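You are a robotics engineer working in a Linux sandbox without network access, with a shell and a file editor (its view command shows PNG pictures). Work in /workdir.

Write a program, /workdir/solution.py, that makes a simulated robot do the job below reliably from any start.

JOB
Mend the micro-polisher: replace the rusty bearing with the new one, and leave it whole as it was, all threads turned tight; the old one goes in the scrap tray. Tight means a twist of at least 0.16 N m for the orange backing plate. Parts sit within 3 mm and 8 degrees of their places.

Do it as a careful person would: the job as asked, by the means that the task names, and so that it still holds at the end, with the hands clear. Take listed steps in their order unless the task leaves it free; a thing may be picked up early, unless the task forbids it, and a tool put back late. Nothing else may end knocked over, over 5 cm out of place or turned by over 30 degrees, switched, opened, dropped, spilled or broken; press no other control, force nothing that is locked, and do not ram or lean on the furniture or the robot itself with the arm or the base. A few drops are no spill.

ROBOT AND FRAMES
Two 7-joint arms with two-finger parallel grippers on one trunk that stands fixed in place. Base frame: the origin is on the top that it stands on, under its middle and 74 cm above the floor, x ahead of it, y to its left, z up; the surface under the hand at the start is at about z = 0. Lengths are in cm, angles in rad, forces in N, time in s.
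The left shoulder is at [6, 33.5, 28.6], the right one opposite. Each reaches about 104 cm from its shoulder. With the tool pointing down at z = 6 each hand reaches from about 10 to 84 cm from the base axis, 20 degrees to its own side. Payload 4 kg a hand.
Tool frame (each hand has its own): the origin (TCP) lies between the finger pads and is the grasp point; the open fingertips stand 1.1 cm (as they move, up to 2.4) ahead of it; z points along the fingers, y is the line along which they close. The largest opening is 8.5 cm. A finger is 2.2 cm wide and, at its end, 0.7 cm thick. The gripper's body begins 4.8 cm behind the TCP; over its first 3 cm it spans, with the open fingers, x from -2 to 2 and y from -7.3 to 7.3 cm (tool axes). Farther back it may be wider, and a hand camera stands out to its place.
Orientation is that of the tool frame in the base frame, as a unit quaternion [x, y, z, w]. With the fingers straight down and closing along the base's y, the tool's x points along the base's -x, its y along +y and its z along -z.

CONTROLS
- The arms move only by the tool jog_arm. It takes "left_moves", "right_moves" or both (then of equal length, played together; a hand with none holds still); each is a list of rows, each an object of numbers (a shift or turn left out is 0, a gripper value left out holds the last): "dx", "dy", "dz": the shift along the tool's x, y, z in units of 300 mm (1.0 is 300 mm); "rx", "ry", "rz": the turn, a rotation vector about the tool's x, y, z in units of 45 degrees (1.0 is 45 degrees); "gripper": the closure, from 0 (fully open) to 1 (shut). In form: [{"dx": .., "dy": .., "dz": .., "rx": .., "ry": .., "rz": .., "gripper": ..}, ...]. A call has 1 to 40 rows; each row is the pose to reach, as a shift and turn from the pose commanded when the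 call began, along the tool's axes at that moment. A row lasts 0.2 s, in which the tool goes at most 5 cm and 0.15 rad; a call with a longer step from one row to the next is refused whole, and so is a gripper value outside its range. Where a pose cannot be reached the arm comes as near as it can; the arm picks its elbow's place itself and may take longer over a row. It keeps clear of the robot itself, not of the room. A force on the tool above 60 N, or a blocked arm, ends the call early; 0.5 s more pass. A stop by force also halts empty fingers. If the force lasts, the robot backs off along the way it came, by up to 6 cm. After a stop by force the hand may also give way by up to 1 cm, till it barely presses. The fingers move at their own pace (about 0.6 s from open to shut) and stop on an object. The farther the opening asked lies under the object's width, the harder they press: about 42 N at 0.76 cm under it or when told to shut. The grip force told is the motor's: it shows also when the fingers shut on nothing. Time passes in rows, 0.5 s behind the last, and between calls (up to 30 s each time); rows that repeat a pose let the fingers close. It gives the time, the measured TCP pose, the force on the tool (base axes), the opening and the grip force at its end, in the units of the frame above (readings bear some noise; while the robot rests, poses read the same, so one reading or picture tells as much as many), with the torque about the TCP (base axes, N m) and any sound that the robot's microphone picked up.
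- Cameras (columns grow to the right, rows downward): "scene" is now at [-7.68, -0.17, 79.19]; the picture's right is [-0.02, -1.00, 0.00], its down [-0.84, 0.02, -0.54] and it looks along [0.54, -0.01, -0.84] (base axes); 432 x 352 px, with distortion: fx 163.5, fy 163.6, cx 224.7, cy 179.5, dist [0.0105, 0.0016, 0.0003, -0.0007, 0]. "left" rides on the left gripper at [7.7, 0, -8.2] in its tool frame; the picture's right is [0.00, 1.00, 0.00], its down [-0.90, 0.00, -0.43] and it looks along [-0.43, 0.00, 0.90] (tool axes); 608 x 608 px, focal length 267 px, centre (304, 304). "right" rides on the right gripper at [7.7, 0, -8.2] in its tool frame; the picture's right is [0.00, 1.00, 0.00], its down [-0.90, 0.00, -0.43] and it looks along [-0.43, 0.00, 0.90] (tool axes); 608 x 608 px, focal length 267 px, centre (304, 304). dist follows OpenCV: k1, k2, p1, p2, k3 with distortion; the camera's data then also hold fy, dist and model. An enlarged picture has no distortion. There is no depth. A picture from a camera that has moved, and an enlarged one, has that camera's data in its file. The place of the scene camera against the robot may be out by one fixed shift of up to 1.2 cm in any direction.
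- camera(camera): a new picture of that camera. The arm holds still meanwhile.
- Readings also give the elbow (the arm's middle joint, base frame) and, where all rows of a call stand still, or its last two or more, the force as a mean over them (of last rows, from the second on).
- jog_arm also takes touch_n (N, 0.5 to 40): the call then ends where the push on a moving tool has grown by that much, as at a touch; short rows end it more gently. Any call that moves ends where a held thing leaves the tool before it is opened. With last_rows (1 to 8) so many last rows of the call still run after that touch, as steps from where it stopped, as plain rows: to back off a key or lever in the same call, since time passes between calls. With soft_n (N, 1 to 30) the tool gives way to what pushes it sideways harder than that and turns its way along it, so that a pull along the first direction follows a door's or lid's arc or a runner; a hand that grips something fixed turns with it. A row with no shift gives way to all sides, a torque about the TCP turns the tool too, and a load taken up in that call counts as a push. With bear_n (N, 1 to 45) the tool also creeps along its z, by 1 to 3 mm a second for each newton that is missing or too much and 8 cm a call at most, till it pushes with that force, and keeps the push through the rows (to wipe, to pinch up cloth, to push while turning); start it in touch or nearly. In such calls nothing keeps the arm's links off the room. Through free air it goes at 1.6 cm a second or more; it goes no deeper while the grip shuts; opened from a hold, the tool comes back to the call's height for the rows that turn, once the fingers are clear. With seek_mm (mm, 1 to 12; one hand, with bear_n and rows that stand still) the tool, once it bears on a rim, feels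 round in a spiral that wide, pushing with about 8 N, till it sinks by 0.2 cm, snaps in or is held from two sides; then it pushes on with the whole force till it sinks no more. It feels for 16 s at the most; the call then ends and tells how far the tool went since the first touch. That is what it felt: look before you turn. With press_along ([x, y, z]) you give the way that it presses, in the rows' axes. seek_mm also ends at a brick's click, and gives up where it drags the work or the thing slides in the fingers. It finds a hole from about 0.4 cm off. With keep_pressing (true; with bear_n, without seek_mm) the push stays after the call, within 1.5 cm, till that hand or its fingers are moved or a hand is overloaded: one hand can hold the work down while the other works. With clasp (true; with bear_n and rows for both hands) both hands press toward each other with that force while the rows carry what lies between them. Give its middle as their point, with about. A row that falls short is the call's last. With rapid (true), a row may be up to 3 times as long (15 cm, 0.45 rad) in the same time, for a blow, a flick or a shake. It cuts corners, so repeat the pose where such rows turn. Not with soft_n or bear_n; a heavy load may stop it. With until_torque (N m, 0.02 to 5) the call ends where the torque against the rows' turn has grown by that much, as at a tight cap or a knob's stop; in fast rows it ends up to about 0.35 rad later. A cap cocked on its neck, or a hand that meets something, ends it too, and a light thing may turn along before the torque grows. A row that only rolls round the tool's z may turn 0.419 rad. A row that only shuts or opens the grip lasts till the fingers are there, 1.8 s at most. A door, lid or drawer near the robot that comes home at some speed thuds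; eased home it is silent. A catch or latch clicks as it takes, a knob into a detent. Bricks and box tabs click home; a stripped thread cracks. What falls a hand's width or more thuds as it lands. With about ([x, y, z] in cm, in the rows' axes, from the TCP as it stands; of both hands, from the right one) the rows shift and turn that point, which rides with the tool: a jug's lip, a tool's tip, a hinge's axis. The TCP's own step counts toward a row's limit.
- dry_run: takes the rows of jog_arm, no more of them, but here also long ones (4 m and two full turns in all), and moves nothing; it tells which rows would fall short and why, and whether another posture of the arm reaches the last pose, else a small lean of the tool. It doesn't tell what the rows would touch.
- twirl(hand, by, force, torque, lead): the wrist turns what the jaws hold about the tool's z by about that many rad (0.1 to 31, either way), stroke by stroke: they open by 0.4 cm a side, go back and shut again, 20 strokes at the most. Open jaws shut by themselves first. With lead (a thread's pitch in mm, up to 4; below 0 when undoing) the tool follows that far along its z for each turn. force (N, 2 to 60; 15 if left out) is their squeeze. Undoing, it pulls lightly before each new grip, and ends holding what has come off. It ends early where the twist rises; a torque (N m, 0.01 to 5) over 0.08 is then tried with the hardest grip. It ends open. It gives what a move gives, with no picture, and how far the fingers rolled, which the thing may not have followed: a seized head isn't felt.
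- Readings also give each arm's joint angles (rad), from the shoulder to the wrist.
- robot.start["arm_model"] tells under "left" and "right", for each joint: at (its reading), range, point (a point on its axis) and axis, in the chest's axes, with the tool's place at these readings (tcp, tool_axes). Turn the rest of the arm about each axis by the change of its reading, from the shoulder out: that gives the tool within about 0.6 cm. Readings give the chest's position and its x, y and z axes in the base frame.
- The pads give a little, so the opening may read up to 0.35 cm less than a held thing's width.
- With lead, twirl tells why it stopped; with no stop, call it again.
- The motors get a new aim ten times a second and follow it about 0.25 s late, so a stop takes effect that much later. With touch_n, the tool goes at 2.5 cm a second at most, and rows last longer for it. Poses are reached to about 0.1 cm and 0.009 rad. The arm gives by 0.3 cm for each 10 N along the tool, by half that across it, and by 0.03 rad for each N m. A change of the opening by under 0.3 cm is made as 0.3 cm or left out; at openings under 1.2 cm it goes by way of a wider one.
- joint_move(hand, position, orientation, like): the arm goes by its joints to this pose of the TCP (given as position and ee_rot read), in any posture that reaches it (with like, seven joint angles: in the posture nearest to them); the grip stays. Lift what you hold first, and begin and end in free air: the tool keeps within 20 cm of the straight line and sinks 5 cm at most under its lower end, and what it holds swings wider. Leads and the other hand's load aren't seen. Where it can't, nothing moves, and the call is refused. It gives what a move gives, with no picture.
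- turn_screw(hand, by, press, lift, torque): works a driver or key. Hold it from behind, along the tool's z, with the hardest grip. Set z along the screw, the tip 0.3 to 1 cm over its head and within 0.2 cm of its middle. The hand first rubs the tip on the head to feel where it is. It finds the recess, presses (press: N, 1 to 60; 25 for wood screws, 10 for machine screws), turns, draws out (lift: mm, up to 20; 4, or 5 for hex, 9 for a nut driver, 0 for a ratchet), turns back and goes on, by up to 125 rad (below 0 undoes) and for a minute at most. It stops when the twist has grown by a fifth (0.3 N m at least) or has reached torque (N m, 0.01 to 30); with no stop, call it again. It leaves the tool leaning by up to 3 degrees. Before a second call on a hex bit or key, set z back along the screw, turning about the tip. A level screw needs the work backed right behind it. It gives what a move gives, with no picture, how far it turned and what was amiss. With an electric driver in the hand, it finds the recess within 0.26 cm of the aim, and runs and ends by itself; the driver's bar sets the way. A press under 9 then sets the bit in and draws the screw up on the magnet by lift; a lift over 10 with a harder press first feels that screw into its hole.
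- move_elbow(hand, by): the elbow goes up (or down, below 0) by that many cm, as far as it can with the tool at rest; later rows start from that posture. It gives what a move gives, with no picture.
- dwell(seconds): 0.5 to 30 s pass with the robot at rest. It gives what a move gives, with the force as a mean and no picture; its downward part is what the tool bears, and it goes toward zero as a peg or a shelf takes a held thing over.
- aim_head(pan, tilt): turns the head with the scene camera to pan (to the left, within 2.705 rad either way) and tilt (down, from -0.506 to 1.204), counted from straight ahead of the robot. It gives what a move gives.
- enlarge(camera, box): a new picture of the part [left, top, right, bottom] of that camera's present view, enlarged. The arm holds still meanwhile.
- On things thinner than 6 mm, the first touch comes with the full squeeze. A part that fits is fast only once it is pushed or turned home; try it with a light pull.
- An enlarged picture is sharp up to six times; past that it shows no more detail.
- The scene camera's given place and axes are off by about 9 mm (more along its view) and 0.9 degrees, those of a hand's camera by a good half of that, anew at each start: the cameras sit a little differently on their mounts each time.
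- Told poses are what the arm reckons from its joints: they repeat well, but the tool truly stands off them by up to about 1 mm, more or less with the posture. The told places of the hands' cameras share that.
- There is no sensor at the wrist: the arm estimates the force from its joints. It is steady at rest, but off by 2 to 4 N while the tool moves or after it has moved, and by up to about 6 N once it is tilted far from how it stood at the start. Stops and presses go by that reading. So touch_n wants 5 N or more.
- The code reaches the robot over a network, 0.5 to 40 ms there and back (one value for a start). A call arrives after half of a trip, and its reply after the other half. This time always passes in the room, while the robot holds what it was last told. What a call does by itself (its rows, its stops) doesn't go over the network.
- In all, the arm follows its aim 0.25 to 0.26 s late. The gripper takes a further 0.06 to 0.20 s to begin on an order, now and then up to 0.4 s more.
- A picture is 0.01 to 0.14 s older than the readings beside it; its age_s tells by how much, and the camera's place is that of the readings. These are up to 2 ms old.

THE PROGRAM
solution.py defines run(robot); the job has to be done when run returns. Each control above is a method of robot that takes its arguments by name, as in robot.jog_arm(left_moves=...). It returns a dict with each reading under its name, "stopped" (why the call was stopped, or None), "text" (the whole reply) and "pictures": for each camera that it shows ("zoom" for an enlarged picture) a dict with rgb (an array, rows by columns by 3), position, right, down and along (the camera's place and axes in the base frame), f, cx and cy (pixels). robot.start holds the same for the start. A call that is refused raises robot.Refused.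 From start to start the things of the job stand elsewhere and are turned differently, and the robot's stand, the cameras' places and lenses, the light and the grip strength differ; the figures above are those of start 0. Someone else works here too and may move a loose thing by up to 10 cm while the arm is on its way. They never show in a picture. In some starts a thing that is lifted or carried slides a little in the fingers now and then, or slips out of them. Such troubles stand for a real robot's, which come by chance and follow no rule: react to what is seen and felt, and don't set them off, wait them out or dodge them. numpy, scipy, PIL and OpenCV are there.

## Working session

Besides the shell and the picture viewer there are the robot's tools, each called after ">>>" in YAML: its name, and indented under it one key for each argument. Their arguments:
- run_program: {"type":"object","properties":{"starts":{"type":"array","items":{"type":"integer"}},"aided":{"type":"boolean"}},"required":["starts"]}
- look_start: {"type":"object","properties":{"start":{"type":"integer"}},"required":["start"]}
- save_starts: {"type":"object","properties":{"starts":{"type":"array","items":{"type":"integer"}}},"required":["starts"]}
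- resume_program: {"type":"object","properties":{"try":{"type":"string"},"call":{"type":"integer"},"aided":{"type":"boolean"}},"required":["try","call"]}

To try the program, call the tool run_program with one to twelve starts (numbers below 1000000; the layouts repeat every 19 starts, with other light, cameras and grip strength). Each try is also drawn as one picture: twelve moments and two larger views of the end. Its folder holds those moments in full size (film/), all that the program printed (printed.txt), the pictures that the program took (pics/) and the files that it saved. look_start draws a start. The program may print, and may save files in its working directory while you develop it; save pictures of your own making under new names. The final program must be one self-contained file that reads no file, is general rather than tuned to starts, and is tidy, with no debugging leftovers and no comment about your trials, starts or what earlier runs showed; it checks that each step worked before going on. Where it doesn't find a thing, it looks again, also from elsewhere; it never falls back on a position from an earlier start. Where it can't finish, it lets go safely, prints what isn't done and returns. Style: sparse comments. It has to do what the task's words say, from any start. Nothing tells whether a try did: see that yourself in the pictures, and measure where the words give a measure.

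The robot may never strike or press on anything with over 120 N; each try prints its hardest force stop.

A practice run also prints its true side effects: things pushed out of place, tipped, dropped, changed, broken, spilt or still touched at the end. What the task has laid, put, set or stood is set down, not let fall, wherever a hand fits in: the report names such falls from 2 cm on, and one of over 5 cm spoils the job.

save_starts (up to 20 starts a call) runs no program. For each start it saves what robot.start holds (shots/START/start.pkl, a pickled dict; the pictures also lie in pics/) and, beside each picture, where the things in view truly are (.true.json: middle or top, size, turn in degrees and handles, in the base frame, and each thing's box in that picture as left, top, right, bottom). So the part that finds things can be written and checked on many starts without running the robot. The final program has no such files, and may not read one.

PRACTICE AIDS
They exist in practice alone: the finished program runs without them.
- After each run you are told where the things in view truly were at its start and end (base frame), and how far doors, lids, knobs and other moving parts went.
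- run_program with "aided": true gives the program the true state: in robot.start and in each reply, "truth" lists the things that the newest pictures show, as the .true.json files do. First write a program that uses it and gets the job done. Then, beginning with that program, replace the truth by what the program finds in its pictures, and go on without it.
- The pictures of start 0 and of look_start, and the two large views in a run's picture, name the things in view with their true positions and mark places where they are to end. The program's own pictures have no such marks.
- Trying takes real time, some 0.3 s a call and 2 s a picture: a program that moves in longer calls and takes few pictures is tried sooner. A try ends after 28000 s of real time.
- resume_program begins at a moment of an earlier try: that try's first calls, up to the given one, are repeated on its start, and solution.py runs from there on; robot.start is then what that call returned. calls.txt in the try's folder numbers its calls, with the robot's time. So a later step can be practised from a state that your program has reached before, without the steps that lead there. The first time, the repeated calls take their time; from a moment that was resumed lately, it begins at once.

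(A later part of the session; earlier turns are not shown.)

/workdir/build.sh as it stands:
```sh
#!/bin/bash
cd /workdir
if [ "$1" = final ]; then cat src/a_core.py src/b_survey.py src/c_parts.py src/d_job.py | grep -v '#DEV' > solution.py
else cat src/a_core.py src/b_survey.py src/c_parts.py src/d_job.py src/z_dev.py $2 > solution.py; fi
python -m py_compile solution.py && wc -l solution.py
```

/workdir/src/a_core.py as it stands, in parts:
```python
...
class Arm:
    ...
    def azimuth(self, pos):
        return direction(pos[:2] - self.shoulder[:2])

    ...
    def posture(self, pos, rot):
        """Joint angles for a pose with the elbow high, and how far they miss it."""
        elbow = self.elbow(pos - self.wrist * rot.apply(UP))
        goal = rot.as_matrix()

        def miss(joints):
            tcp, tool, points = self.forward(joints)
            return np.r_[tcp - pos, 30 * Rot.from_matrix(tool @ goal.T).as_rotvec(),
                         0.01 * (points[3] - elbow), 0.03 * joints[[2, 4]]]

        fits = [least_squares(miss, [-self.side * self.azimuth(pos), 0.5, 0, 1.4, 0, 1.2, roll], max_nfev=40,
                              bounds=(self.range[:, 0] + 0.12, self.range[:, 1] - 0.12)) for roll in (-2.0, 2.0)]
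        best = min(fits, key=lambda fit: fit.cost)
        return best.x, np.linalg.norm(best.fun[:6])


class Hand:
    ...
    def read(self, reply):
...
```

```bash
cd /workdir; grep -n '^#' tmp/mock_0_1.log | grep -n -A60 'fit the foam pad' | cut -c1-160 | head -70; grep -n 'MOVE\|SLIP\|moved\|slip' tmp/mock_0_1.log | cut -c1-160
```

```text
107:517:# === fit the foam pad
108-522:# sight foam pad [48.02 -4.93  2.  ] yaw 0.0 tilt 0.0 sc 0.60
109-528:# MOCK slip foam pad
110-531:# lost foam pad [46.6   1.36]
111-535:# sight foam pad [45.14  0.18  2.  ] yaw 0.0 tilt 0.0 sc 0.13
112-537:# search foam pad [42.37  1.68  2.  ] yaw 0.0 tilt 0.0 sc 0.60
113-538:# search foam pad [42.33  1.67  2.  ] yaw 0.0 tilt 0.0 sc 0.60
114-540:# search foam pad [42.36  1.68  2.  ] yaw 0.0 tilt 0.0 sc 0.60
115-541:# search foam pad [42.43  1.75  2.  ] yaw 0.0 tilt 0.0 sc 0.60
116-543:# search foam pad [42.34  1.68  2.  ] yaw 0.0 tilt 0.0 sc 0.60
117-544:# search foam pad [42.4   1.64  2.  ] yaw 0.0 tilt 0.0 sc 0.60
118-546:# search foam pad [42.34  1.72  2.  ] yaw 0.0 tilt 0.0 sc 0.60
119-547:# search foam pad [42.32  1.68  2.  ] yaw 0.0 tilt 0.0 sc 0.60
120-549:# search foam pad [42.34  1.71  2.  ] yaw 0.0 tilt 0.0 sc 0.60
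121-550:# search foam pad [42.35  1.71  2.  ] yaw 0.0 tilt 0.0 sc 0.60
122-552:# search foam pad [51.32 13.17  2.  ] yaw 0.0 tilt 0.0 sc 0.12
123-553:# search foam pad [53.1  27.61  2.  ] yaw 0.0 tilt 0.0 sc 0.15
124-555:# search foam pad [37.43 15.03  2.  ] yaw 0.0 tilt 0.0 sc 0.14
125-556:# search foam pad [31.76 17.84  2.  ] yaw 0.0 tilt 0.0 sc 0.31
126-559:# sight foam pad [30.18 19.17  2.  ] yaw 0.0 tilt 0.0 sc 0.24
127-571:# sight foam pad [45.84  0.43  2.  ] yaw 0.0 tilt 0.0 sc 0.15
128-573:# search foam pad [42.35  1.75  2.  ] yaw 0.0 tilt 0.0 sc 0.60
129-574:# search foam pad [42.35  1.73  2.  ] yaw 0.0 tilt 0.0 sc 0.60
130-576:# search foam pad [42.35  1.63  2.  ] yaw 0.0 tilt 0.0 sc 0.60
131-577:# search foam pad [42.36  1.68  2.  ] yaw 0.0 tilt 0.0 sc 0.60
132-579:# search foam pad [42.31  1.72  2.  ] yaw 0.0 tilt 0.0 sc 0.60
133-580:# search foam pad [42.36  1.68  2.  ] yaw 0.0 tilt 0.0 sc 0.60
134-582:# search foam pad [42.38  1.67  2.  ] yaw 0.0 tilt 0.0 sc 0.60
135-583:# search foam pad [42.37  1.67  2.  ] yaw 0.0 tilt 0.0 sc 0.60
136-585:# search foam pad [42.37  1.66  2.  ] yaw 0.0 tilt 0.0 sc 0.60
137-586:# search foam pad [42.39  1.7   2.  ] yaw 0.0 tilt 0.0 sc 0.60
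138-588:# search foam pad [42.39  1.67  2.  ] yaw 0.0 tilt 0.0 sc 0.60
139-589:# search foam pad [42.34  1.72  2.  ] yaw 0.0 tilt 0.0 sc 0.60
140-591:# search foam pad [67.59 31.48  2.  ] yaw 0.0 tilt 0.0 sc 0.12
141-592:# search foam pad [49.95 25.33  2.  ] yaw 0.0 tilt 0.0 sc 0.11
142-594:# search foam pad [16.27 -2.31  2.  ] yaw 0.0 tilt 0.0 sc 0.29
143-595:# search foam pad [24.02  4.81  2.  ] yaw 0.0 tilt 0.0 sc 0.27
144-597:# search foam pad [ 33.72 -10.69   2.  ] yaw 0.0 tilt 0.0 sc 0.18
145-598:# search foam pad [ 33.17 -19.83   2.  ] yaw 0.0 tilt 0.0 sc 0.14
146-606:# sight foam pad [44.71  3.07  2.  ] yaw 0.0 tilt 0.0 sc 0.23
147-608:# search foam pad [42.36  1.68  2.  ] yaw 0.0 tilt 0.0 sc 0.60
148-609:# search foam pad [42.35  1.66  2.  ] yaw 0.0 tilt 0.0 sc 0.60
149-611:# search foam pad [42.36  1.69  2.  ] yaw 0.0 tilt 0.0 sc 0.60
150-612:# search foam pad [42.37  1.72  2.  ] yaw 0.0 tilt 0.0 sc 0.60
151-614:# search foam pad [42.4   1.68  2.  ] yaw 0.0 tilt 0.0 sc 0.60
152-615:# search foam pad [42.38  1.67  2.  ] yaw 0.0 tilt 0.0 sc 0.60
153-617:# search foam pad [42.32  1.68  2.  ] yaw 0.0 tilt 0.0 sc 0.60
154-618:# search foam pad [42.32  1.72  2.  ] yaw 0.0 tilt 0.0 sc 0.60
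155-620:# search foam pad [42.38  1.73  2.  ] yaw 0.0 tilt 0.0 sc 0.60
156-621:# search foam pad [42.35  1.7   2.  ] yaw 0.0 tilt 0.0 sc 0.60
157-623:# search foam pad [42.33  1.66  2.  ] yaw 0.0 tilt 0.0 sc 0.60
158-624:# search foam pad [42.36  1.7   2.  ] yaw 0.0 tilt 0.0 sc 0.60
159-626:# search foam pad [40.61 15.03  2.  ] yaw 0.0 tilt 0.0 sc 0.29
160-627:# search foam pad [22.4  13.82  2.  ] yaw 0.0 tilt 0.0 sc 0.30
161-630:# sight foam pad [20.52 15.28  2.  ] yaw 0.0 tilt 0.0 sc 0.22
162-633:# search foam pad [ 35.86 -18.19   2.  ] yaw 0.0 tilt 0.0 sc 0.30
163-636:# sight foam pad [ 34.14 -19.84   2.  ] yaw 0.0 tilt 0.0 sc 0.25
164-637:# search foam pad [32.34 -6.7   2.  ] yaw 0.0 tilt 0.0 sc 0.30
165-640:# search foam pad [ 52.47 -19.54   2.  ] yaw 0.0 tilt 0.0 sc 0.17
166-641:# search foam pad [76.07  0.78  2.  ] yaw 0.0 tilt 0.0 sc 0.19
167-642:# TROUBLE Traceback (most recent call last):
528:# MOCK slip foam pad
```

```bash
cd /workdir; cat tmp/mock.py
```

```text
"""Kinematic mock: python tmp/mock.py LAYOUT SEED [p_move p_slip]"""
import sys,pickle,glob,os,json,time
os.chdir('/workdir'); LAY,SEED=int(sys.argv[1]),int(sys.argv[2]); PM,PS=map(float,(sys.argv[3:5] or (0,0)))
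exec(open('solution.py').read())
LOG=open(f'tmp/mock_{LAY}_{SEED}.log','w'); _out=lambda s:LOG.write(s+'\n')
def dev_seen(tag,view,part,seen): log(tag,part.name,seen)
rng=np.random.default_rng(SEED)
PICS,_=pickle.load(open(glob.glob(f'runs/01[56]_start{LAY}/survey.pkl')[0],'rb'))
TB=Table([View(p,np.zeros(6)) for p in PICS]); RealTable=Table
SP,YAW,_=TB.find(BODY,True); SC=TB.find(SCRAP_TRAY)[0]; TR=TB.find(PARTS_TRAY)[0]; SP=SP+rng.normal(0,.2,2)
W={p:dict(pos=at(SP,p.seat),yaw=YAW) for p in STACK+[OLD,TIP]}; W[NEW]=dict(pos=at(TR,.4),yaw=0.)
ST=dict(turns=25.,hits=[])
def on(p): return np.linalg.norm(W[p]['pos'][:2]-SP)<.3
def floor(p,xy):
    if np.linalg.norm(xy-SP)<.3:
        if p is PLATE: return 11.07-.47*ST['turns']/25
        return p.seat
    if np.linalg.norm(xy-SP)<p.radius: return 11.6
    return .4 if min(abs(xy-SC).max(),abs(xy-TR).max())<4.5 else 0.
class Robot:
    class Refused(Exception): pass
    def __init__(s):
        s.start=pickle.load(open(f'shots/{LAY}/start.pkl','rb')); s.t=0; s.h={}
        for n in('left','right'):
            p=np.array(s.start[n+'_position'],float)
            s.h[n]=dict(aim=p,pos=p.copy(),rot=Rot.from_quat(s.start[n+'_ee_rot']),op=8.5,held=None,F=np.zeros(3),T=0,arm=Arm(s.start,n),j=None)
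    def reply(s,stopped=None,**k):
        r=dict(time=s.t,stopped=stopped,text='',**k)
        for n,h in s.h.items():
            if h['j'] is None: h['j'],miss=h['arm'].posture(h['pos'],h['rot']); miss>.6 and ST['hits'].append(('reach',n,h['pos'].round(1),round(miss,1)))
            r.update({n+'_position':h['pos'].copy(),n+'_ee_rot':h['rot'].as_quat(),n+'_joint angles':h['j'],n+'_contact_force':h['F'],n+'_ft_torque':[0,0,h['T']],n+'_opening':h['op'],n+'_grip_force':30. if h['held'] else 0.,n+'_elbow':h['arm'].forward(h['j'])[2][3]})
        return r
    def settle(s,h):
        pos=h['aim'].copy(); low=-9; p=h['held']; d=pos[:2]-SP; u=d@unit(YAW); v=d@unit(YAW+np.pi/2)
        if p:
            xy=pos[:2]+h['off'][:2]
            if on(p) and W[p]['pos'][2]<11.5 and p is not PAD: xy=SP
            low=floor(p,xy)-h['off'][2]
        elif -14<u<-4 and abs(v)<2.5 and pos[2]<10: low=DEV['job'].hold_pose(*DEV['job'].tilts)[0][2]
        elif np.linalg.norm(d)<2.5:
            tops=[W[q]['pos'][2]+q.height for q in W if on(q) and q is not TIP and q.width>h['op']]
            low=max(tops+[6.05])+fingertip(h['op'])
        h['F']=UP*26*max(low-pos[2],0); pos[2]=max(pos[2],low)
        if p is PLATE and on(p) and ST['turns']>0 and pos[2]>low+.2: h['F']=-UP*26*(pos[2]-low-.2); pos[2]=low+.2
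        h['pos']=pos
        if p: W[p]['pos']=at(xy,pos[2]+h['off'][2]); W[p]['yaw']=direction(h['rot'].apply([1,0,0]))+h['dy']
    def drop(s,h,scatter=0):
        p=h['held']; xy=W[p]['pos'][:2]+rng.normal(0,scatter,2); z=floor(p,xy)
        if z==11.6: xy=SP+7*unit(YAW+rng.normal()); z=floor(p,xy)
        if W[p]['pos'][2]-z>1 and not scatter: ST['hits'].append(('fall',p.name))
        W[p]['pos']=at(xy,z); h['held']=None
    def jog_arm(s,left_moves=None,right_moves=None,touch_n=None,bear_n=None,until_torque=None,seek_mm=None,**k):
        h=s.h['left' if left_moves else 'right']; rows=left_moves or right_moves; assert 1<=len(rows)<=40
        a,r=h['aim'].copy(),h['rot']; stop=None; h['j']=None; s.t+=.5
        for row in rows:
            s.t+=.2
            na=a+r.apply([30*row.get(c,0) for c in('dx','dy','dz')]); nr=r*Rot.from_rotvec([np.pi/4*row.get(c,0) for c in('rx','ry','rz')])
            if np.linalg.norm(na-h['aim'])>5 or (h['rot'].inv()*nr).magnitude()>.1501: raise s.Refused('step too long %s'%((h['rot'].inv()*nr).magnitude()))
            turn=wrap(direction(nr.apply([1,0,0]))-direction(h['rot'].apply([1,0,0]))); down=na[2]<h['aim'][2]; h['aim'],h['rot']=na,nr
            if h['held'] is PLATE and on(PLATE) and W[PLATE]['pos'][2]<11.3:
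                ST['turns']=max(ST['turns']-turn,0); h['T']=20*max(ST['turns']-25,0)
                if until_torque and h['T']>until_torque: ST['turns']=25; h['T']=0; stop='torque'; break
            if 'gripper' in row:
                o=8.5*(1-row['gripper']); p=h['held']
                if p and o>p.width+.1: s.drop(h); ST['turns']=min(ST['turns'],25); h['T']=0
                elif not p and o<h['op']:
                    z=h['pos'][2]-fingertip(h['op'])
                    for q in sorted(W,key=lambda q:-W[q]['pos'][2]):
                        if q is not TIP and np.linalg.norm(W[q]['pos'][:2]-h['pos'][:2])<1.2 and z<W[q]['pos'][2]+q.height and o<q.width<h['op']:
                            h['held']=q; h['off']=W[q]['pos']-h['pos']; h['dy']=W[q]['yaw']-direction(nr.apply([1,0,0])); h['loc']=nr.inv().apply(h['off']); break
                h['op']=h['held'].width if h['held'] else o
            if h['held']: h['off']=nr.apply(h['loc'])
            if seek_mm and h['held']: h['aim'][:2]=SP-h['off'][:2]; a[:2]=h['aim'][:2]
            if bear_n: h['aim']=h['aim']-9*UP; s.settle(h); h['aim']=h['pos'].copy()
            s.settle(h)
            if touch_n and abs(h['F'][2])>touch_n:
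                for g in s.h.values(): g['aim']=g['pos'].copy(); g['F']=np.zeros(3)
                stop='TOUCH'; break
            if abs(h['F'][2])>60: ST['hits'].append(('force',h['pos'].round(1))); h['aim']=h['pos'].copy(); stop='force'; break
            if h['held'] and W[h['held']]['pos'][2]>3 and not on(h['held']) and rng.random()<PS/10:
                log('MOCK slip',h['held'].name); s.drop(h,3); h['op']=0; stop='the held thing left the tool'; break
            if down and not h['held'] and 5<h['pos'][2]<6.5:
                for q in W:
                    if np.linalg.norm(W[q]['pos'][:2]-h['pos'][:2])<1.2 and W[q]['pos'][2]<1 and rng.random()<PM/3:
                        for _ in range(50):
                            xy=W[q]['pos'][:2]+10*unit(rng.uniform(0,7)); d=xy-SP
                            if TB.read(TB.room,xy[None])[0]>3 and not(-27<d@unit(YAW)<7 and abs(d@unit(YAW+np.pi/2))<6): log('MOCK move',q.name); W[q]['pos']=at(xy,floor(q,xy)); break
        return s.reply(stop)
    def joint_move(s,hand,position,orientation,like):
        h=s.h[hand]; h['aim']=np.array(position); h['rot']=Rot.from_quat(orientation); h['j']=None; s.settle(h); s.t+=3
        return s.reply()
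R=Robot()
def look(self,point=None,radius=0):
    DEV['calls']+=1; p=dict(self.first_picture); p['position']=self.pos+self.rot.apply(self.mount[0]); p['right'],p['down'],p['along']=self.rot.apply(self.mount[1]); return View(p,self.camera_error)
Hand.look=look
def locate(view,part,guess,reach,depth=0.,yaw=0.,turn=0.,tilt=0.,step=.1,favour=None):
    top=W[part]['pos']+part.height*UP; ray=top-view.pos; hit=view.pos+ray*(guess[2]-view.pos[2])/ray[2]
    if abs(hit-guess).max()<reach+.1 and abs(top[2]-guess[2])<depth+.5: return Sighting((top if depth else hit)+at(rng.normal(0,.03,2),0),W[part]['yaw'] if part.winged else yaw,0.,.6)
    return Sighting(guess+at(rng.uniform(-reach,reach,2),0),yaw,0.,rng.uniform(.1,.32 if reach>5 else .25))
colour_favour=lambda *a:None
def sample(self,image,points,outside=0.):
    return np.array([float(min(abs(q[:2]-SC).max(),abs(q[:2]-TR).max())<5) for q in points[0]]) if image is True or np.ndim(image)==0 else RealSample(self,image,points,outside)
RealSample=View.sample; View.sample=sample
class MT:
    def find(self,t): return SC,0.,.8
Table=lambda views:TB if len(views)>1 else MT()
TB.map_room(SP,YAW); FOUND={id(t):TB.find(t,t is BODY) for t in(BODY,SCRAP_TRAY,PARTS_TRAY)}; TB.find=lambda t,turns=False:FOUND[id(t)]
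colour_masks=lambda v,w:dict(teal=1,red=0)
run(R)
ok=all(np.linalg.norm(W[p]['pos']-at(SP,p.seat))<.3 for p in STACK+[NEW]) and abs(W[OLD]['pos'][:2]-SC).max()<4 and abs(wrap(W[WEIGHT]['yaw']-YAW))<.1
LOG.close(); L=open(LOG.name).read()
print(LAY,SEED,'OK' if ok else 'FAIL','t %.0f calls %d'%(R.t,DEV['calls']),'moves',L.count('MOCK move'),'slips',L.count('MOCK slip'),ST['hits'][:4])
```

```bash
cd /workdir; python - <<'E'
import re
p='src/a_core.py'; s=open(p).read()
old=s[s.index("        fits = [least_squares(miss"):s.index("        best = min(fits")]
new='''        low, high = self.range[:, 0] + 0.12, self.range[:, 1] - 0.12
        guesses = [[-self.side * self.azimuth(pos), 0.5, 0, 1.4, 0, 1.2, roll] for roll in (-2.0, 2.0)]
        fits = [least_squares(miss, np.clip(guess, low + 0.01, high - 0.01), bounds=(low, high), max_nfev=40)
                for guess in guesses]
'''
s=s.replace(old,new); open(p,'w').write(s)
E
./build.sh dev; grep -n 'survey\|calibrated' tmp/mock_0_1.log | cut -c1-200; timeout 200 python tmp/mock.py 16 1 0.3 0.05; nproc
```

```text
1281 solution.py
8:# survey (([45.17,  7.54]), (0.7199999999999998), np.float32(0.89059013)) (([63.15,  9.9 ]), 0.0, np.float32(0.9188223)) (([63.  , -4.85]), 0.0, np.float32(0.9518459))
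34:# calibrated left [ 0.04 -0.06 -0.05] [0.17 0.16 0.12] [45.25  7.71] [-0.21  0.23  0.17  0.06 -0.03 -0.21  0.02  0.18  0.06 -0.27  0.1  -0.15 -0.11  0.37  0.34  0.26]
Stopped: the backing plate could not be brought to its place. Not done: fit the backing plate; fit the foam pad; leave the rusty bearing in the scrap tray, hands clear.
16 1 FAIL t 732 calls 528 moves 4 slips 2 [('reach', 'right', array([14.5, -9.4,  2.6]), np.float64(1.1)), ('reach', 'right', array([14.5, -9.4,  2.5]), np.float64(1.1)), ('reach', 'right', array([14.5, -9.4,  2.5]), np.float64(1.1)), ('reach', 'right', array([14.5, -9.4,  5.5]), np.float64(0.6))]
2
```

>>> run_program:
  starts: [1,0,3,11]
  aided: true

```text
start 1: the program ran to its end; ended at 1002 s after 582 calls; force stops 0; side effects: none; picture: runs/020_start1/film.png
truly, at the start (base frame, cm): micro-polisher middle [40.4, -4.5, 5.8], turned -16.0 degrees; new bearing middle [65.5, -6.2, 1.1], turned 0.0 degrees; bearing cover middle [49.8, -7.2, 6.8], turned -16.0 degrees; blue dust seal middle [49.8, -7.2, 8.0], turned -16.0 degrees; brass counterweight middle [50.3, -7.3, 9.0], turned -16.0 degrees; white spacer middle [49.8, -7.2, 10.0], turned -16.0 degrees; orange backing plate middle [49.8, -7.2, 11.9], turned -16.0 degrees; yellow foam pad middle [49.8, -7.2, 14.2], turned -16.0 degrees; scrap tray top [66.9, 7.6, 0.4], turned 3.0 degrees; polisher leaflet middle [48.3, 28.1, 13.3], turned 0.0 degrees; teal parts tray middle [65.5, -6.2, 0.6], turned 0.0 degrees
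truly, at the end (base frame, cm): micro-polisher middle [40.9, -5.3, 5.8], turned -18.0 degrees; bearing cover middle [50.2, -8.4, 6.8], turned 32.0 degrees; blue dust seal middle [50.2, -8.4, 8.0], turned -19.0 degrees; yellow foam pad middle [50.2, -8.4, 14.2], turned -16.0 degrees; rusty bearing middle [66.9, 7.8, 1.1], turned -3.0 degrees; scrap tray top [66.9, 7.6, 0.4], turned 3.0 degrees; garage door section middle [51.1, 57.6, 42.7], turned to -0.0 degrees (shut 0.0, open 95.0); garage door section middle [51.0, 58.3, 88.5], turned to 0.0 degrees (shut 0.0, open 95.0)
truly, parts that move: garage door section turns from 0 (shut) to 95 (open) degrees: -0 at the start, -0 to -0 on the way, -0 at the end; garage door section turns from 0 (shut) to 95 (open) degrees: -0 at the start, -0 to -0 on the way, -0 at the end; garage door section turns from 0 (shut) to 95 (open) degrees: 0 at the start, 0 to 0 on the way, 0 at the end

start 0: the program ran to its end; ended at 913 s after 524 calls; force stops 0; side effects: spot bearing old was dropped, not set down; picture: runs/020_start0/film.png
truly, at the start (base frame, cm): micro-polisher middle [37.7, 1.3, 5.8], turned 41.0 degrees; new bearing middle [63.1, -4.7, 1.1], turned -14.0 degrees; bearing cover middle [45.1, 7.8, 6.8], turned 41.0 degrees; blue dust seal middle [45.1, 7.8, 8.0], turned 41.0 degrees; brass counterweight middle [45.5, 8.1, 9.0], turned 41.0 degrees; orange backing plate middle [45.1, 7.8, 11.9], turned 41.0 degrees; yellow foam pad middle [45.1, 7.8, 14.2], turned 41.0 degrees; scrap tray top [63.2, 10.1, 0.4], turned -1.0 degrees; polisher leaflet middle [40.5, 29.1, 13.3], turned -6.0 degrees; garage door section middle [51.1, 57.6, 42.7], turned to -0.0 degrees (shut 0.0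, open 95.0); teal parts tray middle [63.1, -4.7, 0.6], turned -14.0 degrees
truly, at the end (base frame, cm): micro-polisher middle [37.8, 1.6, 5.8], turned 41.0 degrees; new bearing middle [45.2, 8.0, 6.3], turned -18.0 degrees; bearing cover middle [45.2, 8.0, 6.8], turned 24.0 degrees; blue dust seal middle [45.2, 8.0, 8.0], turned 9.0 degrees; brass counterweight middle [45.6, 8.4, 9.0], turned 42.0 degrees; orange backing plate middle [45.2, 8.0, 11.9], turned 70.0 degrees; yellow foam pad middle [45.1, 8.0, 14.2], turned 38.0 degrees; rusty bearing middle [63.0, 10.1, 1.1], turned 39.0 degrees; scrap tray top [63.2, 10.0, 0.4], turned -1.0 degrees; garage door section middle [51.1, 57.6, 42.7], turned to -0.0 degrees (shut 0.0, open 95.0); garage door section middle [51.0, 58.3, 88.5], turned to 0.0 degrees (shut 0.0, open 95.0)
truly, parts that move: garage door section turns from 0 (shut) to 95 (open) degrees: -0 at the start, -0 to -0 on the way, -0 at the end; garage door section turns from 0 (shut) to 95 (open) degrees: -0 at the start, -0 to -0 on the way, -0 at the end; garage door section turns from 0 (shut) to 95 (open) degrees: 0 at the start, 0 to 0 on the way, 0 at the end

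start 3: the program ran to its end; ended at 516 s after 302 calls; force stops 0; side effects: none; picture: runs/020_start3/film.png
truly, at the start (base frame, cm): micro-polisher middle [34.0, 18.1, 5.8], turned -66.0 degrees; new bearing middle [23.4, -25.4, 1.1], turned -66.0 degrees; bearing cover middle [38.1, 9.1, 6.8], turned -66.0 degrees; blue dust seal middle [38.1, 9.1, 8.0], turned -66.0 degrees; brass counterweight middle [38.3, 8.7, 9.0], turned -66.0 degrees; orange backing plate middle [38.1, 9.1, 11.9], turned -66.0 degrees; yellow foam pad middle [38.1, 9.1, 14.2], turned -66.0 degrees; scrap tray top [39.5, -22.6, 0.4], turned -99.0 degrees; polisher leaflet middle [58.2, -7.0, 13.3], turned -90.0 degrees; scrap tray middle [39.5, -22.6, 1.2], turned -99.0 degrees; teal parts tray middle [23.4, -25.4, 0.6], turned -66.0 degrees; garage door section middle [87.6, -11.1, 42.7], turned to -0.0 degrees (shut 0.0, open 95.0)
truly, at the end (base frame, cm): micro-polisher middle [34.2, 18.0, 5.8], turned -66.0 degrees; new bearing middle [37.0, -2.0, 0.7], turned -40.0 degrees; bearing cover middle [38.3, 9.1, 6.8], turned -66.0 degrees; blue dust seal middle [12.0, 9.9, 0.5], turned -65.0 degrees; brass counterweight middle [18.0, -7.1, 0.6], turned -65.0 degrees; white spacer middle [32.9, -8.1, 0.5], turned -66.0 degrees; orange backing plate middle [21.0, 7.0, 1.3], turned -31.0 degrees; yellow foam pad middle [27.0, -2.1, 1.0], turned -66.0 degrees; rusty bearing middle [38.3, 9.1, 6.3], turned -66.0 degrees; scrap tray top [39.5, -22.6, 0.4], turned -99.0 degrees
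truly, parts that move: garage door section turns from 0 (shut) to 95 (open) degrees: -0 at the start, -0 to -0 on the way, -0 at the end
Stopped: the bearing cover does not come off. Not done: take off the bearing cover; take off the rusty bearing; fit the new bearing; fit the bearing cover; fit the dust seal; fit the counterweight; fit the spacer; fit the backing plate; fit the foam pad; leave the rusty bearing in the scrap tray, hands clear.

start 11: the program ran to its end; ended at 903 s after 511 calls; force stops 0; side effects: none; picture: runs/020_start11/film.png
truly, at the start (base frame, cm): micro-polisher middle [38.0, 8.1, 5.8], turned 158.0 degrees; new bearing middle [13.9, 5.3, 1.1], turned 161.0 degrees; bearing cover middle [28.9, 11.7, 6.8], turned 158.0 degrees; blue dust seal middle [28.9, 11.7, 8.0], turned 158.0 degrees; brass counterweight middle [28.4, 11.8, 9.0], turned 158.0 degrees; white spacer middle [28.9, 11.7, 10.0], turned 158.0 degrees; orange backing plate middle [28.9, 11.7, 11.9], turned 158.0 degrees; yellow foam pad middle [28.9, 11.7, 14.2], turned 158.0 degrees; scrap tray top [12.3, -10.4, 0.4], turned -162.0 degrees; polisher leaflet middle [43.0, -29.2, 13.3], turned -179.0 degrees; scrap tray middle [12.3, -10.4, 1.2], turned -162.0 degrees
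truly, at the end (base frame, cm): micro-polisher middle [38.1, 8.8, 5.8], turned 159.0 degrees; new bearing middle [29.0, 12.3, 6.3], turned 143.0 degrees; bearing cover middle [29.0, 12.3, 6.8], turned 143.0 degrees; blue dust seal middle [29.0, 12.3, 8.0], turned 143.0 degrees; brass counterweight middle [28.6, 12.6, 9.0], turned 158.0 degrees; orange backing plate middle [29.0, 12.3, 11.9], turned -134.0 degrees; yellow foam pad middle [29.1, 12.0, 14.2], turned 149.0 degrees; rusty bearing middle [12.5, -10.1, 1.1], turned 165.0 degrees; scrap tray top [12.3, -10.5, 0.4], turned -162.0 degrees; garage door section middle [28.9, -57.6, 42.7], turned to -0.0 degrees (shut 0.0, open 95.0)
truly, parts that move: garage door section turns from 0 (shut) to 95 (open) degrees: -0 at the start, -0 to -0 on the way, -0 at the end
```

View /workdir/runs/020_start0/film.png

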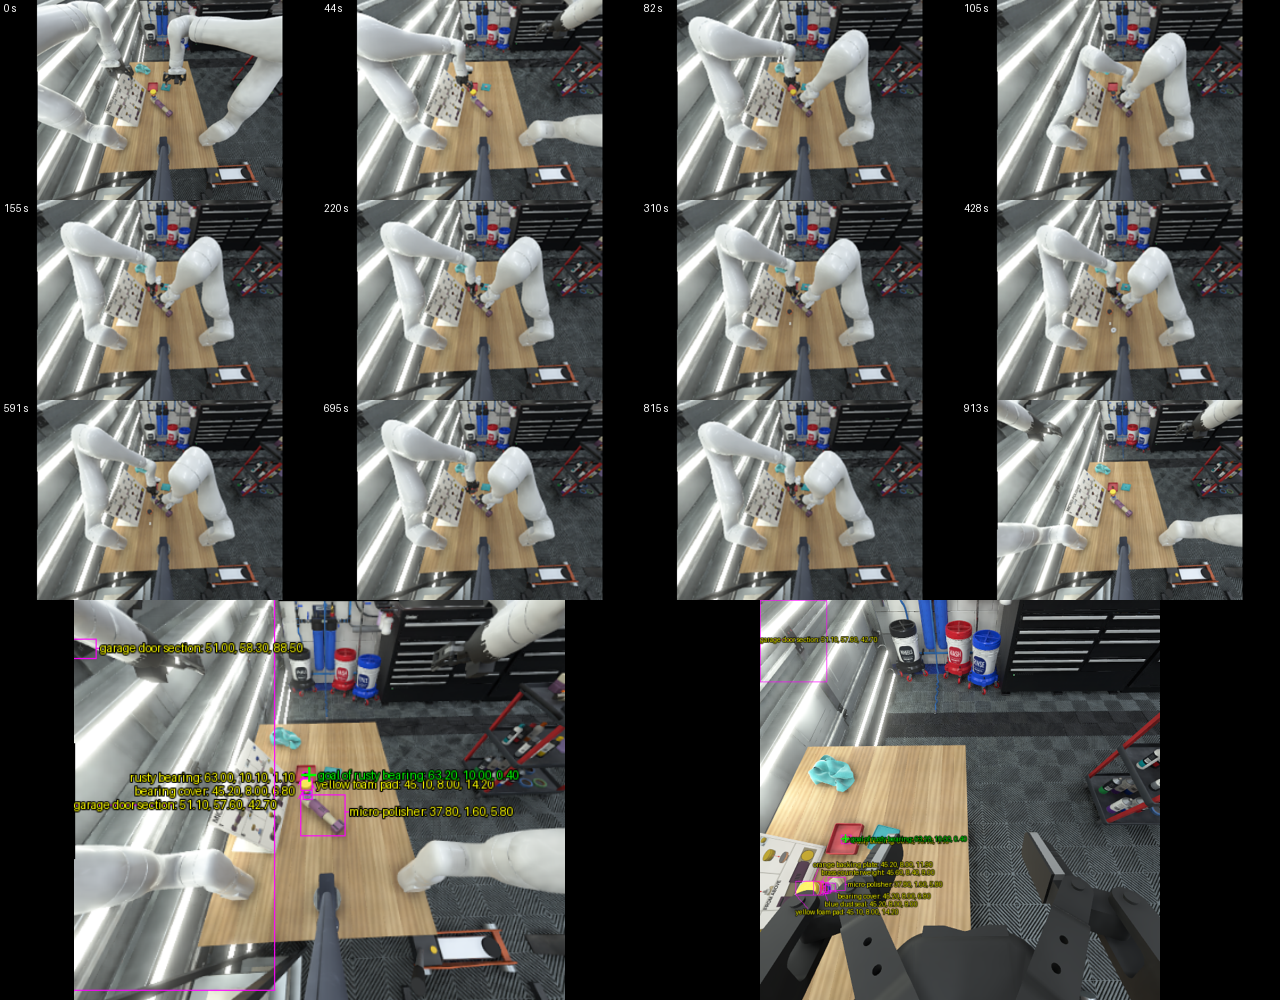

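```bash
cd /workdir
grep '^#' runs/020_start0/log.txt | cut -c1-190
```

```text
# === hold the polisher down
# survey (([45.17,  7.54]), (0.7199999999999998), np.float32(0.89152706)) (([63.15,  9.9 ]), 0.0, np.float32(0.9190301)) (([63.1 , -4.85]), 0.0, np.float32(0.95312774))
# plan left holds (0.45, 0.0) flaw 0.00 room 2.0 heading 1.770
# plan merit -2.173 ['rusty bearing']
# plan right holds (0.45, 0.0) flaw 0.01 room 9.6 heading -0.580
# plan merit 8.796 []
# plan right holds (0.45, 0.0) flaw 0.01 room 9.6 heading -0.580
# plan merit 8.796 []
# cal [45.02  7.36 15.52] yaw 0.0 tilt 0.0 sc 0.66 (([45.1,  7.8, 14.2]), 41.0, 0)
# cal [44.67  7.69 15.53] yaw 0.0 tilt 0.0 sc 0.66 (([45.1,  7.8, 14.2]), 41.0, 0)
# cal [45.05  7.35 15.58] yaw 0.0 tilt 0.0 sc 0.65 (([45.1,  7.8, 14.2]), 41.0, 0)
# cal [45.49  7.4  15.58] yaw 0.0 tilt 0.0 sc 0.61 (([45.1,  7.8, 14.2]), 41.0, 0)
# cal [45.01  7.29 15.53] yaw 0.0 tilt 0.0 sc 0.66 (([45.1,  7.8, 14.2]), 41.0, 0)
# calibrated left [-0.48 -0.04  0.29] [ 0.   -0.1  -0.29] [45.16  7.75] [ 0.28 -0.01 -0.58 -0.15  0.26  0.26 -0.2  -0.54  0.11  0.41 -1.2  -0.11  0.73  0.   -0.23 -0.63]
# mark foam pad [45.17  7.76 15.2 ] yaw 0.0 tilt 0.0 sc 0.57
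# inspect 41 foam pad [45.16  7.75 15.2 ] yaw 41.3 tilt 0.0 sc 0.58 err [ 0.06 -0.05  0.  ] true yaw 41.0 tilt 0
# === take off the foam pad
# mark foam pad [45.17  7.76 15.2 ] yaw 0.0 tilt 0.0 sc 0.56
# inspect 48 foam pad [45.17  7.76 15.2 ] yaw 41.3 tilt 0.0 sc 0.56 err [ 0.07 -0.04  0.  ] true yaw 41.0 tilt 0
# === take off the backing plate
# mark backing plate [45.19  7.76 13.2 ] yaw 0.0 tilt 0.0 sc 0.58
# inspect 69 backing plate [45.19  7.76 13.2 ] yaw 41.3 tilt 0.0 sc 0.58 err [-0.01 -0.04 -0.  ] true yaw 41.0 tilt 0
# === take off the spacer
# mark spindle [45.28  7.84 11.6 ] yaw 0.0 tilt 0.0 sc 0.63
# inspect 138 spacer [45.28  7.85 10.52] yaw 41.3 tilt 0.0 sc 0.70 err [ 0.08 -0.05  0.02] true yaw 41.0 tilt 0
# === take off the counterweight
# mark spindle [45.22  7.94 11.6 ] yaw 0.0 tilt 0.0 sc 0.77
# inspect 159 counterweight [45.22  7.94  9.52] yaw 41.8 tilt 0.0 sc 0.55 err [ 0.02  0.08 -0.03] true yaw 41.0 tilt 0
# === take off the dust seal
# mark spindle [45.29  7.94 11.6 ] yaw 0.0 tilt 0.0 sc 0.75
# inspect 183 dust seal [45.29  7.94  8.36] yaw 41.8 tilt 0.0 sc 0.48 err [ 0.09  0.04 -0.09] true yaw 41.0 tilt 0
# === take off the bearing cover
# mark spindle [45.27  7.96 11.6 ] yaw 0.0 tilt 0.0 sc 0.72
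# inspect 206 bearing cover [45.25  7.94  7.5 ] yaw 41.8 tilt 0.0 sc 0.48 err [ 0.05 -0.06  0.  ] true yaw 41.0 tilt 0
# === take off the rusty bearing
# mark spindle [45.29  7.96 11.6 ] yaw 0.0 tilt 0.0 sc 0.74
# inspect 230 rusty bearing [45.29  7.96  6.95] yaw 41.8 tilt 0.0 sc 0.51 err [ 0.09 -0.04 -0.05] true yaw 41.0 tilt 0
# TEXT heard: thud
# scrap [63.   9.9] 0.877 (([63.2, 10. ,  1.2]), -1.0, 0)
# lost rusty bearing [63.1   9.97]
# sight 252 rusty bearing [65.32 10.63  1.8 ] yaw 0.0 tilt 0.0 sc 0.46 err [ 0.12  0.03 -0.  ] true yaw 39.0 tilt 0
# scrap [63.  10.2] 0.941 (([63.2, 10. ,  1.2]), -1.0, 0)
# sight 266 rusty bearing [63.05 10.1   1.8 ] yaw 0.0 tilt 0.0 sc 0.52 err [ 0.05  0.   -0.  ] true yaw 39.0 tilt 0
# === fit the new bearing
# detour 0.500
# sight 272 new bearing [63.21 -4.66  1.8 ] yaw 0.0 tilt 0.0 sc 0.64 err [ 0.11  0.04 -0.  ] true yaw -14.0 tilt 0
# held 280 new bearing [45.21  7.89 18.48] yaw 41.8 tilt 0.0 sc 0.57 err [ 0.01 -0.01 -0.02] true yaw -18.0 tilt 0
# offset [0.02 0.08 0.  ] true [ 0.03  0.07 -0.02]
# rests at 10.377
# pressed to 5.397
# mark spindle [45.26  8.04 11.6 ] yaw 0.0 tilt 0.0 sc 0.74
# inspect 287 new bearing [45.26  8.05  7.3 ] yaw 41.8 tilt 0.0 sc 0.54 err [ 0.06 -0.05 -0.1 ] true yaw -18.0 tilt 3
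# touches 7.470
# pressed 7.000
# mark spindle [45.19  8.08 11.6 ] yaw 0.0 tilt 0.0 sc 0.74
# inspect 296 new bearing [45.21  8.11  6.91] yaw 41.8 tilt 0.0 sc 0.56 err [ 0.01  0.01 -0.09] true yaw -18.0 tilt 0
# === fit the bearing cover
# sight 301 bearing cover [15.03  7.9   1.4 ] yaw 0.0 tilt 0.0 sc 0.76 err [0.03 0.   0.  ] true yaw 41.0 tilt 0
# held 308 bearing cover [45.17  8.05 18.97] yaw 41.8 tilt 1.8 sc 0.61 err [ 0.07 -0.05 -0.03] true yaw 23.0 tilt 0
# offset [ 0.01  0.03 -0.06] true [ 0.08 -0.02 -0.08]
# rests at 6.047
# pressed to 6.017
# mark spindle [45.24  8.08 11.6 ] yaw 0.0 tilt 0.0 sc 0.71
# inspect 317 bearing cover [45.21  8.03  7.36] yaw 41.8 tilt 0.0 sc 0.47 err [ 0.01  0.03 -0.14] true yaw 23.0 tilt 0
# === fit the dust seal
# sight 322 dust seal [52.94  3.    0.9 ] yaw 0.0 tilt 0.0 sc 0.68 err [ 0.04 -0.   -0.05] true yaw 42.0 tilt 0
# held 329 dust seal [45.18  8.07 18.36] yaw 41.8 tilt 0.8 sc 0.54 err [ 0.08 -0.03  0.01] true yaw 9.0 tilt 0
# offset [0.01 0.07 0.05] true [0.09 0.04 0.05]
# rests at 11.423
# sought [45.15  7.86 10.81] time: 579.5
# pressed to 7.363
# mark spindle [45.12  8.05 11.6 ] yaw 0.0 tilt 0.0 sc 0.77
# inspect 337 dust seal [45.09  8.01  8.35] yaw 41.8 tilt 0.0 sc 0.50 err [ 0.09  0.01 -0.1 ] true yaw 10.0 tilt 0
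# touches 8.390
# pressed 8.360
# mark spindle [45.14  7.99 11.6 ] yaw 0.0 tilt 0.0 sc 0.76
# inspect 346 dust seal [45.12  7.96  8.33] yaw 41.8 tilt 0.0 sc 0.49 err [ 0.02 -0.04 -0.12] true yaw 10.0 tilt 0
# === fit the counterweight
# sight 351 counterweight [ 43.69 -13.48   1.1 ] yaw 41.3 tilt 0.0 sc 0.66 err [ 0.09 -0.04 -0.05] true yaw 41.0 tilt 0
# held 359 counterweight [45.21  7.87 18.52] yaw 41.9 tilt 0.0 sc 0.60 err [ 0.    0.02 -0.13] true yaw 42.0 tilt 0
# offset [0.03 0.03 0.08] true [-0.36 -0.3  -0.05]
# rests at 9.660
# pressed to 8.380
# mark spindle [45.07  8.02 11.6 ] yaw 0.0 tilt 0.0 sc 0.75
# inspect 367 counterweight [45.08  8.04  9.44] yaw 42.3 tilt 0.0 sc 0.58 err [-0.02 -0.01 -0.11] true yaw 42.0 tilt 0
# === fit the spacer
# sight 372 spacer [21.12 11.12  1.  ] yaw 0.0 tilt 0.0 sc 0.69 err [ 0.02 -0.08  0.  ] true yaw 42.0 tilt 0
# held 380 spacer [45.05  7.97 18.49] yaw 41.8 tilt -4.7 sc 0.41 err [ 0.15 -0.03  0.09] true yaw 53.0 tilt 0
# offset [-0.08  0.08 -0.13] true [ 0.07  0.05 -0.03]
# rests at 9.516
# pressed to 9.506
# mark spindle [45.09  8.   11.6 ] yaw 0.0 tilt 0.0 sc 0.60
# inspect 387 spacer [45.09  8.   10.54] yaw 41.8 tilt 0.0 sc 0.70 err [ 0.09 -0.    0.04] true yaw 53.0 tilt 0
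# === fit the backing plate
# sight 392 backing plate [31.88 12.02  2.6 ] yaw 0.0 tilt 0.0 sc 0.68 err [-0.02  0.02  0.  ] true yaw 55.0 tilt 0
# sight 399 backing plate [31.86 12.    2.6 ] yaw 0.0 tilt 0.0 sc 0.67 err [-0.04 -0.    0.  ] true yaw 55.0 tilt 0
# sight 406 backing plate [31.83 12.06  2.6 ] yaw 0.0 tilt 0.0 sc 0.71 err [-0.07  0.06  0.  ] true yaw 55.0 tilt 0
# held 413 backing plate [45.25  8.04 19.28] yaw 41.8 tilt 0.0 sc 0.65 err [0.05 0.04 0.08] true yaw 70.0 tilt 1
# offset [-0.04 -0.03 -0.06] true [0.01 0.01 0.03]
# rests at 11.078
# inspect 490 backing plate [45.13  8.05 13.07] yaw 41.8 tilt 0.0 sc 0.71 err [-0.07 -0.05 -0.13] true yaw 70.0 tilt 0
# === fit the foam pad
# sight 495 foam pad [47.99 -4.06  2.  ] yaw 0.0 tilt 0.0 sc 0.63 err [-0.01 -0.06  0.  ] true yaw 41.0 tilt 0
# held 503 foam pad [44.8   8.04 18.39] yaw 41.8 tilt 29.4 sc 0.35 err [-0.3   0.14 -1.31] true yaw 39.0 tilt 0
# offset [ 0.31 -0.08  1.38] true [0.01 0.06 0.07]
# rests at 13.337
# pressed to 13.047
# inspect 510 foam pad [45.12  8.05 15.07] yaw 41.8 tilt 0.0 sc 0.60 err [ 0.02  0.05 -0.13] true yaw 38.0 tilt 0
# touches 15.146
# pressed 15.126
# inspect 517 foam pad [45.1   8.02 15.04] yaw 41.8 tilt 0.0 sc 0.58 err [ 0.    0.02 -0.16] true yaw 38.0 tilt 0
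# === leave the rusty bearing in the scrap tray, hands clear
```

```bash
cd /workdir; awk '/=== take off the rusty/,/=== fit the new/' runs/020_start0/log.txt | cut -c1-170; cat runs/020_start0/printed.txt | head
```

```text
# === take off the rusty bearing
 222 r 403 n3 -> [39.    2.39  7.55] h-2.44 j7 2.13 el [14 -9 62] F[-1.5 -0.8  1.3] T0.13 op 2.27/0 
 223 r 405 n5 -> [39.03  2.42  7.5 ] h-2.44 j7 2.14 el [14 -9 62] F[-4.8 -5.7 20.5] T0.21 op 2.34/4 
 224 r 406 n5 -> [39.04  2.43  7.45] h-2.45 j7 2.15 el [13 -8 62] F[-7.3 -7.3 34.8] T0.19 op 2.42/5 
 225 r 408 n5 -> [39.03  2.42  7.44] h-2.45 j7 2.16 el [13 -8 62] F[-3.7 -5.3 37.6] T0.19 op 2.42/5 
 226 r 409 n5 -> [39.03  2.41  7.44] h-2.45 j7 2.16 el [13 -8 62] F[-3.5 -4.6 39.1] T0.21 op 2.45/6 
 227 l 410 n4 -> [14.93  8.03 20.03] h-0.58 j7 0.66 el [ 8 32 71] F[ 0.2  0.3 -0.1] T-0.22 op 5.88/0  | z7.44 F39
 228 l 413 n8 -> [45.18  7.83 19.99] h-0.58 j7 0.01 el [23 24 66] F[-1.   1.4 -0.4] T-0.10 op 5.88/0  | z7.44 F39
 229 l 414 n2 -> [45.28  7.98 15.19] h-0.58 j7 0.02 el [25 23 65] F[2.6 0.6 0.5] T0.06 op 5.88/0  | z7.44 F40
# mark spindle [45.29  7.96 11.6 ] yaw 0.0 tilt 0.0 sc 0.74
# inspect 230 rusty bearing [45.29  7.96  6.95] yaw 41.8 tilt 0.0 sc 0.51 err [ 0.09 -0.04 -0.05] true yaw 41.0 tilt 0
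 231 l 418 grip 4.6 -> [45.34  7.97 15.14] h-0.58 j7 0.02 el [25 23 65] F[1.  1.2 0.2] T-0.06 op 4.58/0  | z7.44 F39
 232 l 419 n1 -> [45.34  7.99 16.07] h-0.58 j7 0.01 el [24 23 65] F[ 0.1  1.6 -1.1] T-0.20 op 4.58/0  | z7.44 F39
 233 l 422 n15 touch=7 -> [45.32  7.92  8.64] h-0.58 j7 0.02 el [28 21 62] F[0.3 1.4 1.4] T0.01 op 4.55/0  | z7.44 F39
 234 l 423 n1 -> [45.34  7.92  8.54] h-0.58 j7 0.02 el [28 21 62] F[-0.1  1.5  2.6] T-0.05 op 4.55/0  | z7.44 F39
 235 l 424 grip 0.0 -> [45.35  7.95  8.56] h-0.58 j7 0.03 el [28 21 62] F[0.8 3.3 1.8] T-0.10 op 2.87/42  | z7.44 F39
 236 l 426 n6 -> [45.31  7.98  8.97] h-0.58 j7 0.02 el [28 21 62] F[  4.1  -0.3 -15.8] T-0.35 op 2.87/41  | z7.44 F39
 237 l 428 n6 -> [45.3   7.98 10.14] h-0.58 j7 0.03 el [27 21 63] F[  5.    0.5 -16.2] T-0.28 op 2.87/42  | z7.44 F39
 238 l 429 n6 -> [45.3   7.98 11.37] h-0.58 j7 0.02 el [27 22 64] F[  3.4   0.3 -15.4] T-0.32 op 2.87/42  | z7.44 F39
 239 l 431 n6 -> [45.31  7.99 12.51] h-0.58 j7 0.02 el [26 22 64] F[  3.2   1.7 -15.4] T-0.39 op 2.87/42  | z7.44 F39
 240 l 433 n6 -> [45.33  7.91 14.55] h-0.58 j7 0.02 el [25 23 65] F[-0.4  2.2 -1.2] T-0.37 op 2.87/42  | z7.44 F39
 241 l 434 n6 -> [45.37  7.94 15.71] h-0.58 j7 0.02 el [25 23 65] F[-0.8  0.5 -1.7] T-0.26 op 2.87/42  | z7.44 F39
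 242 l 436 n6 -> [45.34  7.94 16.99] h-0.58 j7 0.02 el [24 23 65] F[-0.3  1.7  0. ] T-0.41 op 2.87/41  | z7.44 F39
 243 l 437 n1 -> [45.29  7.95 20.06] h-0.58 j7 0.02 el [23 24 66] F[ 0.6 -0.8  1. ] T-0.23 op 2.87/42  | z7.44 F39
# TEXT heard: thud
 244 l 439 n5 -> [63.17  9.88 19.94] h-0.53 j7 -0.15 el [35 22 57] F[-0.9  0.7  1.2] T-0.02 op 0.00/29 row 5 (left hand): the held thing left the to | z7.52 F5
# scrap [63.   9.9] 0.877 (([63.2, 10. ,  1.2]), -1.0, 0)
 246 l 440 n4 -> [63.1   9.97 17.14] h-0.53 j7 -0.15 el [36 22 56] F[0.5 1.7 2. ] T-0.20 op 0.00/30 row 1 (left hand): the held thing left the to | z7.52 F2
 247 l 442 n3 -> [62.96  9.86  7.4 ] h-0.53 j7 -0.14 el [38 21 53] F[ 0.  -0.1  2.1] T-0.23 op 0.00/31  | z7.53 F2
# lost rusty bearing [63.1   9.97]
 248 l 443 grip 5.0 -> [62.93  9.87  7.33] h-0.53 j7 -0.14 el [38 21 53] F[0.2 0.1 0.4] T-0.23 op 5.04/0  | z7.52 F2
 249 l 444 n4 -> [62.89  9.85 19.96] h-0.53 j7 -0.14 el [35 22 57] F[0. 0. 0.] T-0.17 op 5.04/0  | z7.52 F2
 250 l 445 n1 -> [63.09 10.   19.91] h-0.52 j7 -0.14 el [35 22 57] F[ 1.4  0.7 -0.2] T-0.27 op 5.04/0  | z7.52 F1
 251 l 446 n4 -> [63.14  9.94  7.47] h-0.52 j7 -0.13 el [38 21 53] F[0.1 1.2 1.6] T-0.17 op 5.04/0  | z7.53 F1
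# sight 252 rusty bearing [65.32 10.63  1.8 ] yaw 0.0 tilt 0.0 sc 0.46 err [ 0.12  0.03 -0.  ] true yaw 39.0 tilt 0
 253 l 448 n1 -> [65.32 10.64  7.4 ] h-0.52 j7 -0.16 el [39 21 52] F[-0.2  0.6 -0.8] T-0.18 op 5.04/0  | z7.53 F2
 254 l 450 n8 touch=7 -> [65.31 10.65  3.43] h-0.52 j7 -0.16 el [40 21 50] F[-1.4  0.3  1.1] T-0.08 op 5.04/0  | z7.52 F2
 255 l 451 n1 -> [65.33 10.66  3.36] h-0.52 j7 -0.16 el [40 21 50] F[-2.2  1.5  1.5] T-0.09 op 5.04/0  | z7.52 F1
 256 l 452 grip 0.0 -> [65.32 10.67  3.35] h-0.52 j7 -0.16 el [40 21 50] F[-2.2  1.5  1.5] T-0.09 op 2.97/42  | z7.52 F2
 257 l 453 n5 -> [65.33 10.62  6.42] h-0.52 j7 -0.16 el [39 21 51] F[ 0.2  0.8 -2. ] T-0.16 op 2.97/42  | z7.52 F1
 258 l 455 n4 -> [65.26 10.62 19.98] h-0.52 j7 -0.16 el [36 22 56] F[-1.3  3.5 -0.1] T-0.03 op 2.97/42  | z7.52 F2
 259 l 456 n1 -> [63.01  9.98 19.95] h-0.52 j7 -0.13 el [35 22 57] F[-0.7  1.7  0.1] T-0.11 op 2.97/42  | z7.52 F1
# scrap [63.  10.2] 0.941 (([63.2, 10. ,  1.2]), -1.0, 0)
 261 l 457 n4 -> [63.06 10.16  7.39] h-0.52 j7 -0.13 el [38 21 54] F[-1.4  1.   0. ] T-0.31 op 2.97/42  | z7.53 F2
 262 l 459 n7 touch=7 -> [63.   10.16  4.39] h-0.52 j7 -0.13 el [39 21 52] F[-0.2  1.4  1.1] T0.14 op 2.97/42  | z7.52 F2
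 263 l 462 n10 touch=5 -> [63.06 10.14  3.34] h-0.52 j7 -0.13 el [39 21 52] F[-1.8  0.9  0.8] T-0.07 op 2.97/42 row 10 (left hand): TOUCH by as much as was a | z7.52 F2
 264 l 463 grip 4.6 -> [63.06 10.14  3.34] h-0.52 j7 -0.13 el [39 21 52] F[-1.5  0.7  0.5] T-0.07 op 4.65/0  | z7.52 F2
 265 l 464 n2 -> [63.04 10.17  7.38] h-0.52 j7 -0.13 el [38 21 54] F[ 0.6  2.7 -1.8] T-0.20 op 4.65/0  | z7.52 F2
# sight 266 rusty bearing [63.05 10.1   1.8 ] yaw 0.0 tilt 0.0 sc 0.52 err [ 0.05  0.   -0.  ] true yaw 39.0 tilt 0
# === fit the new bearing
```

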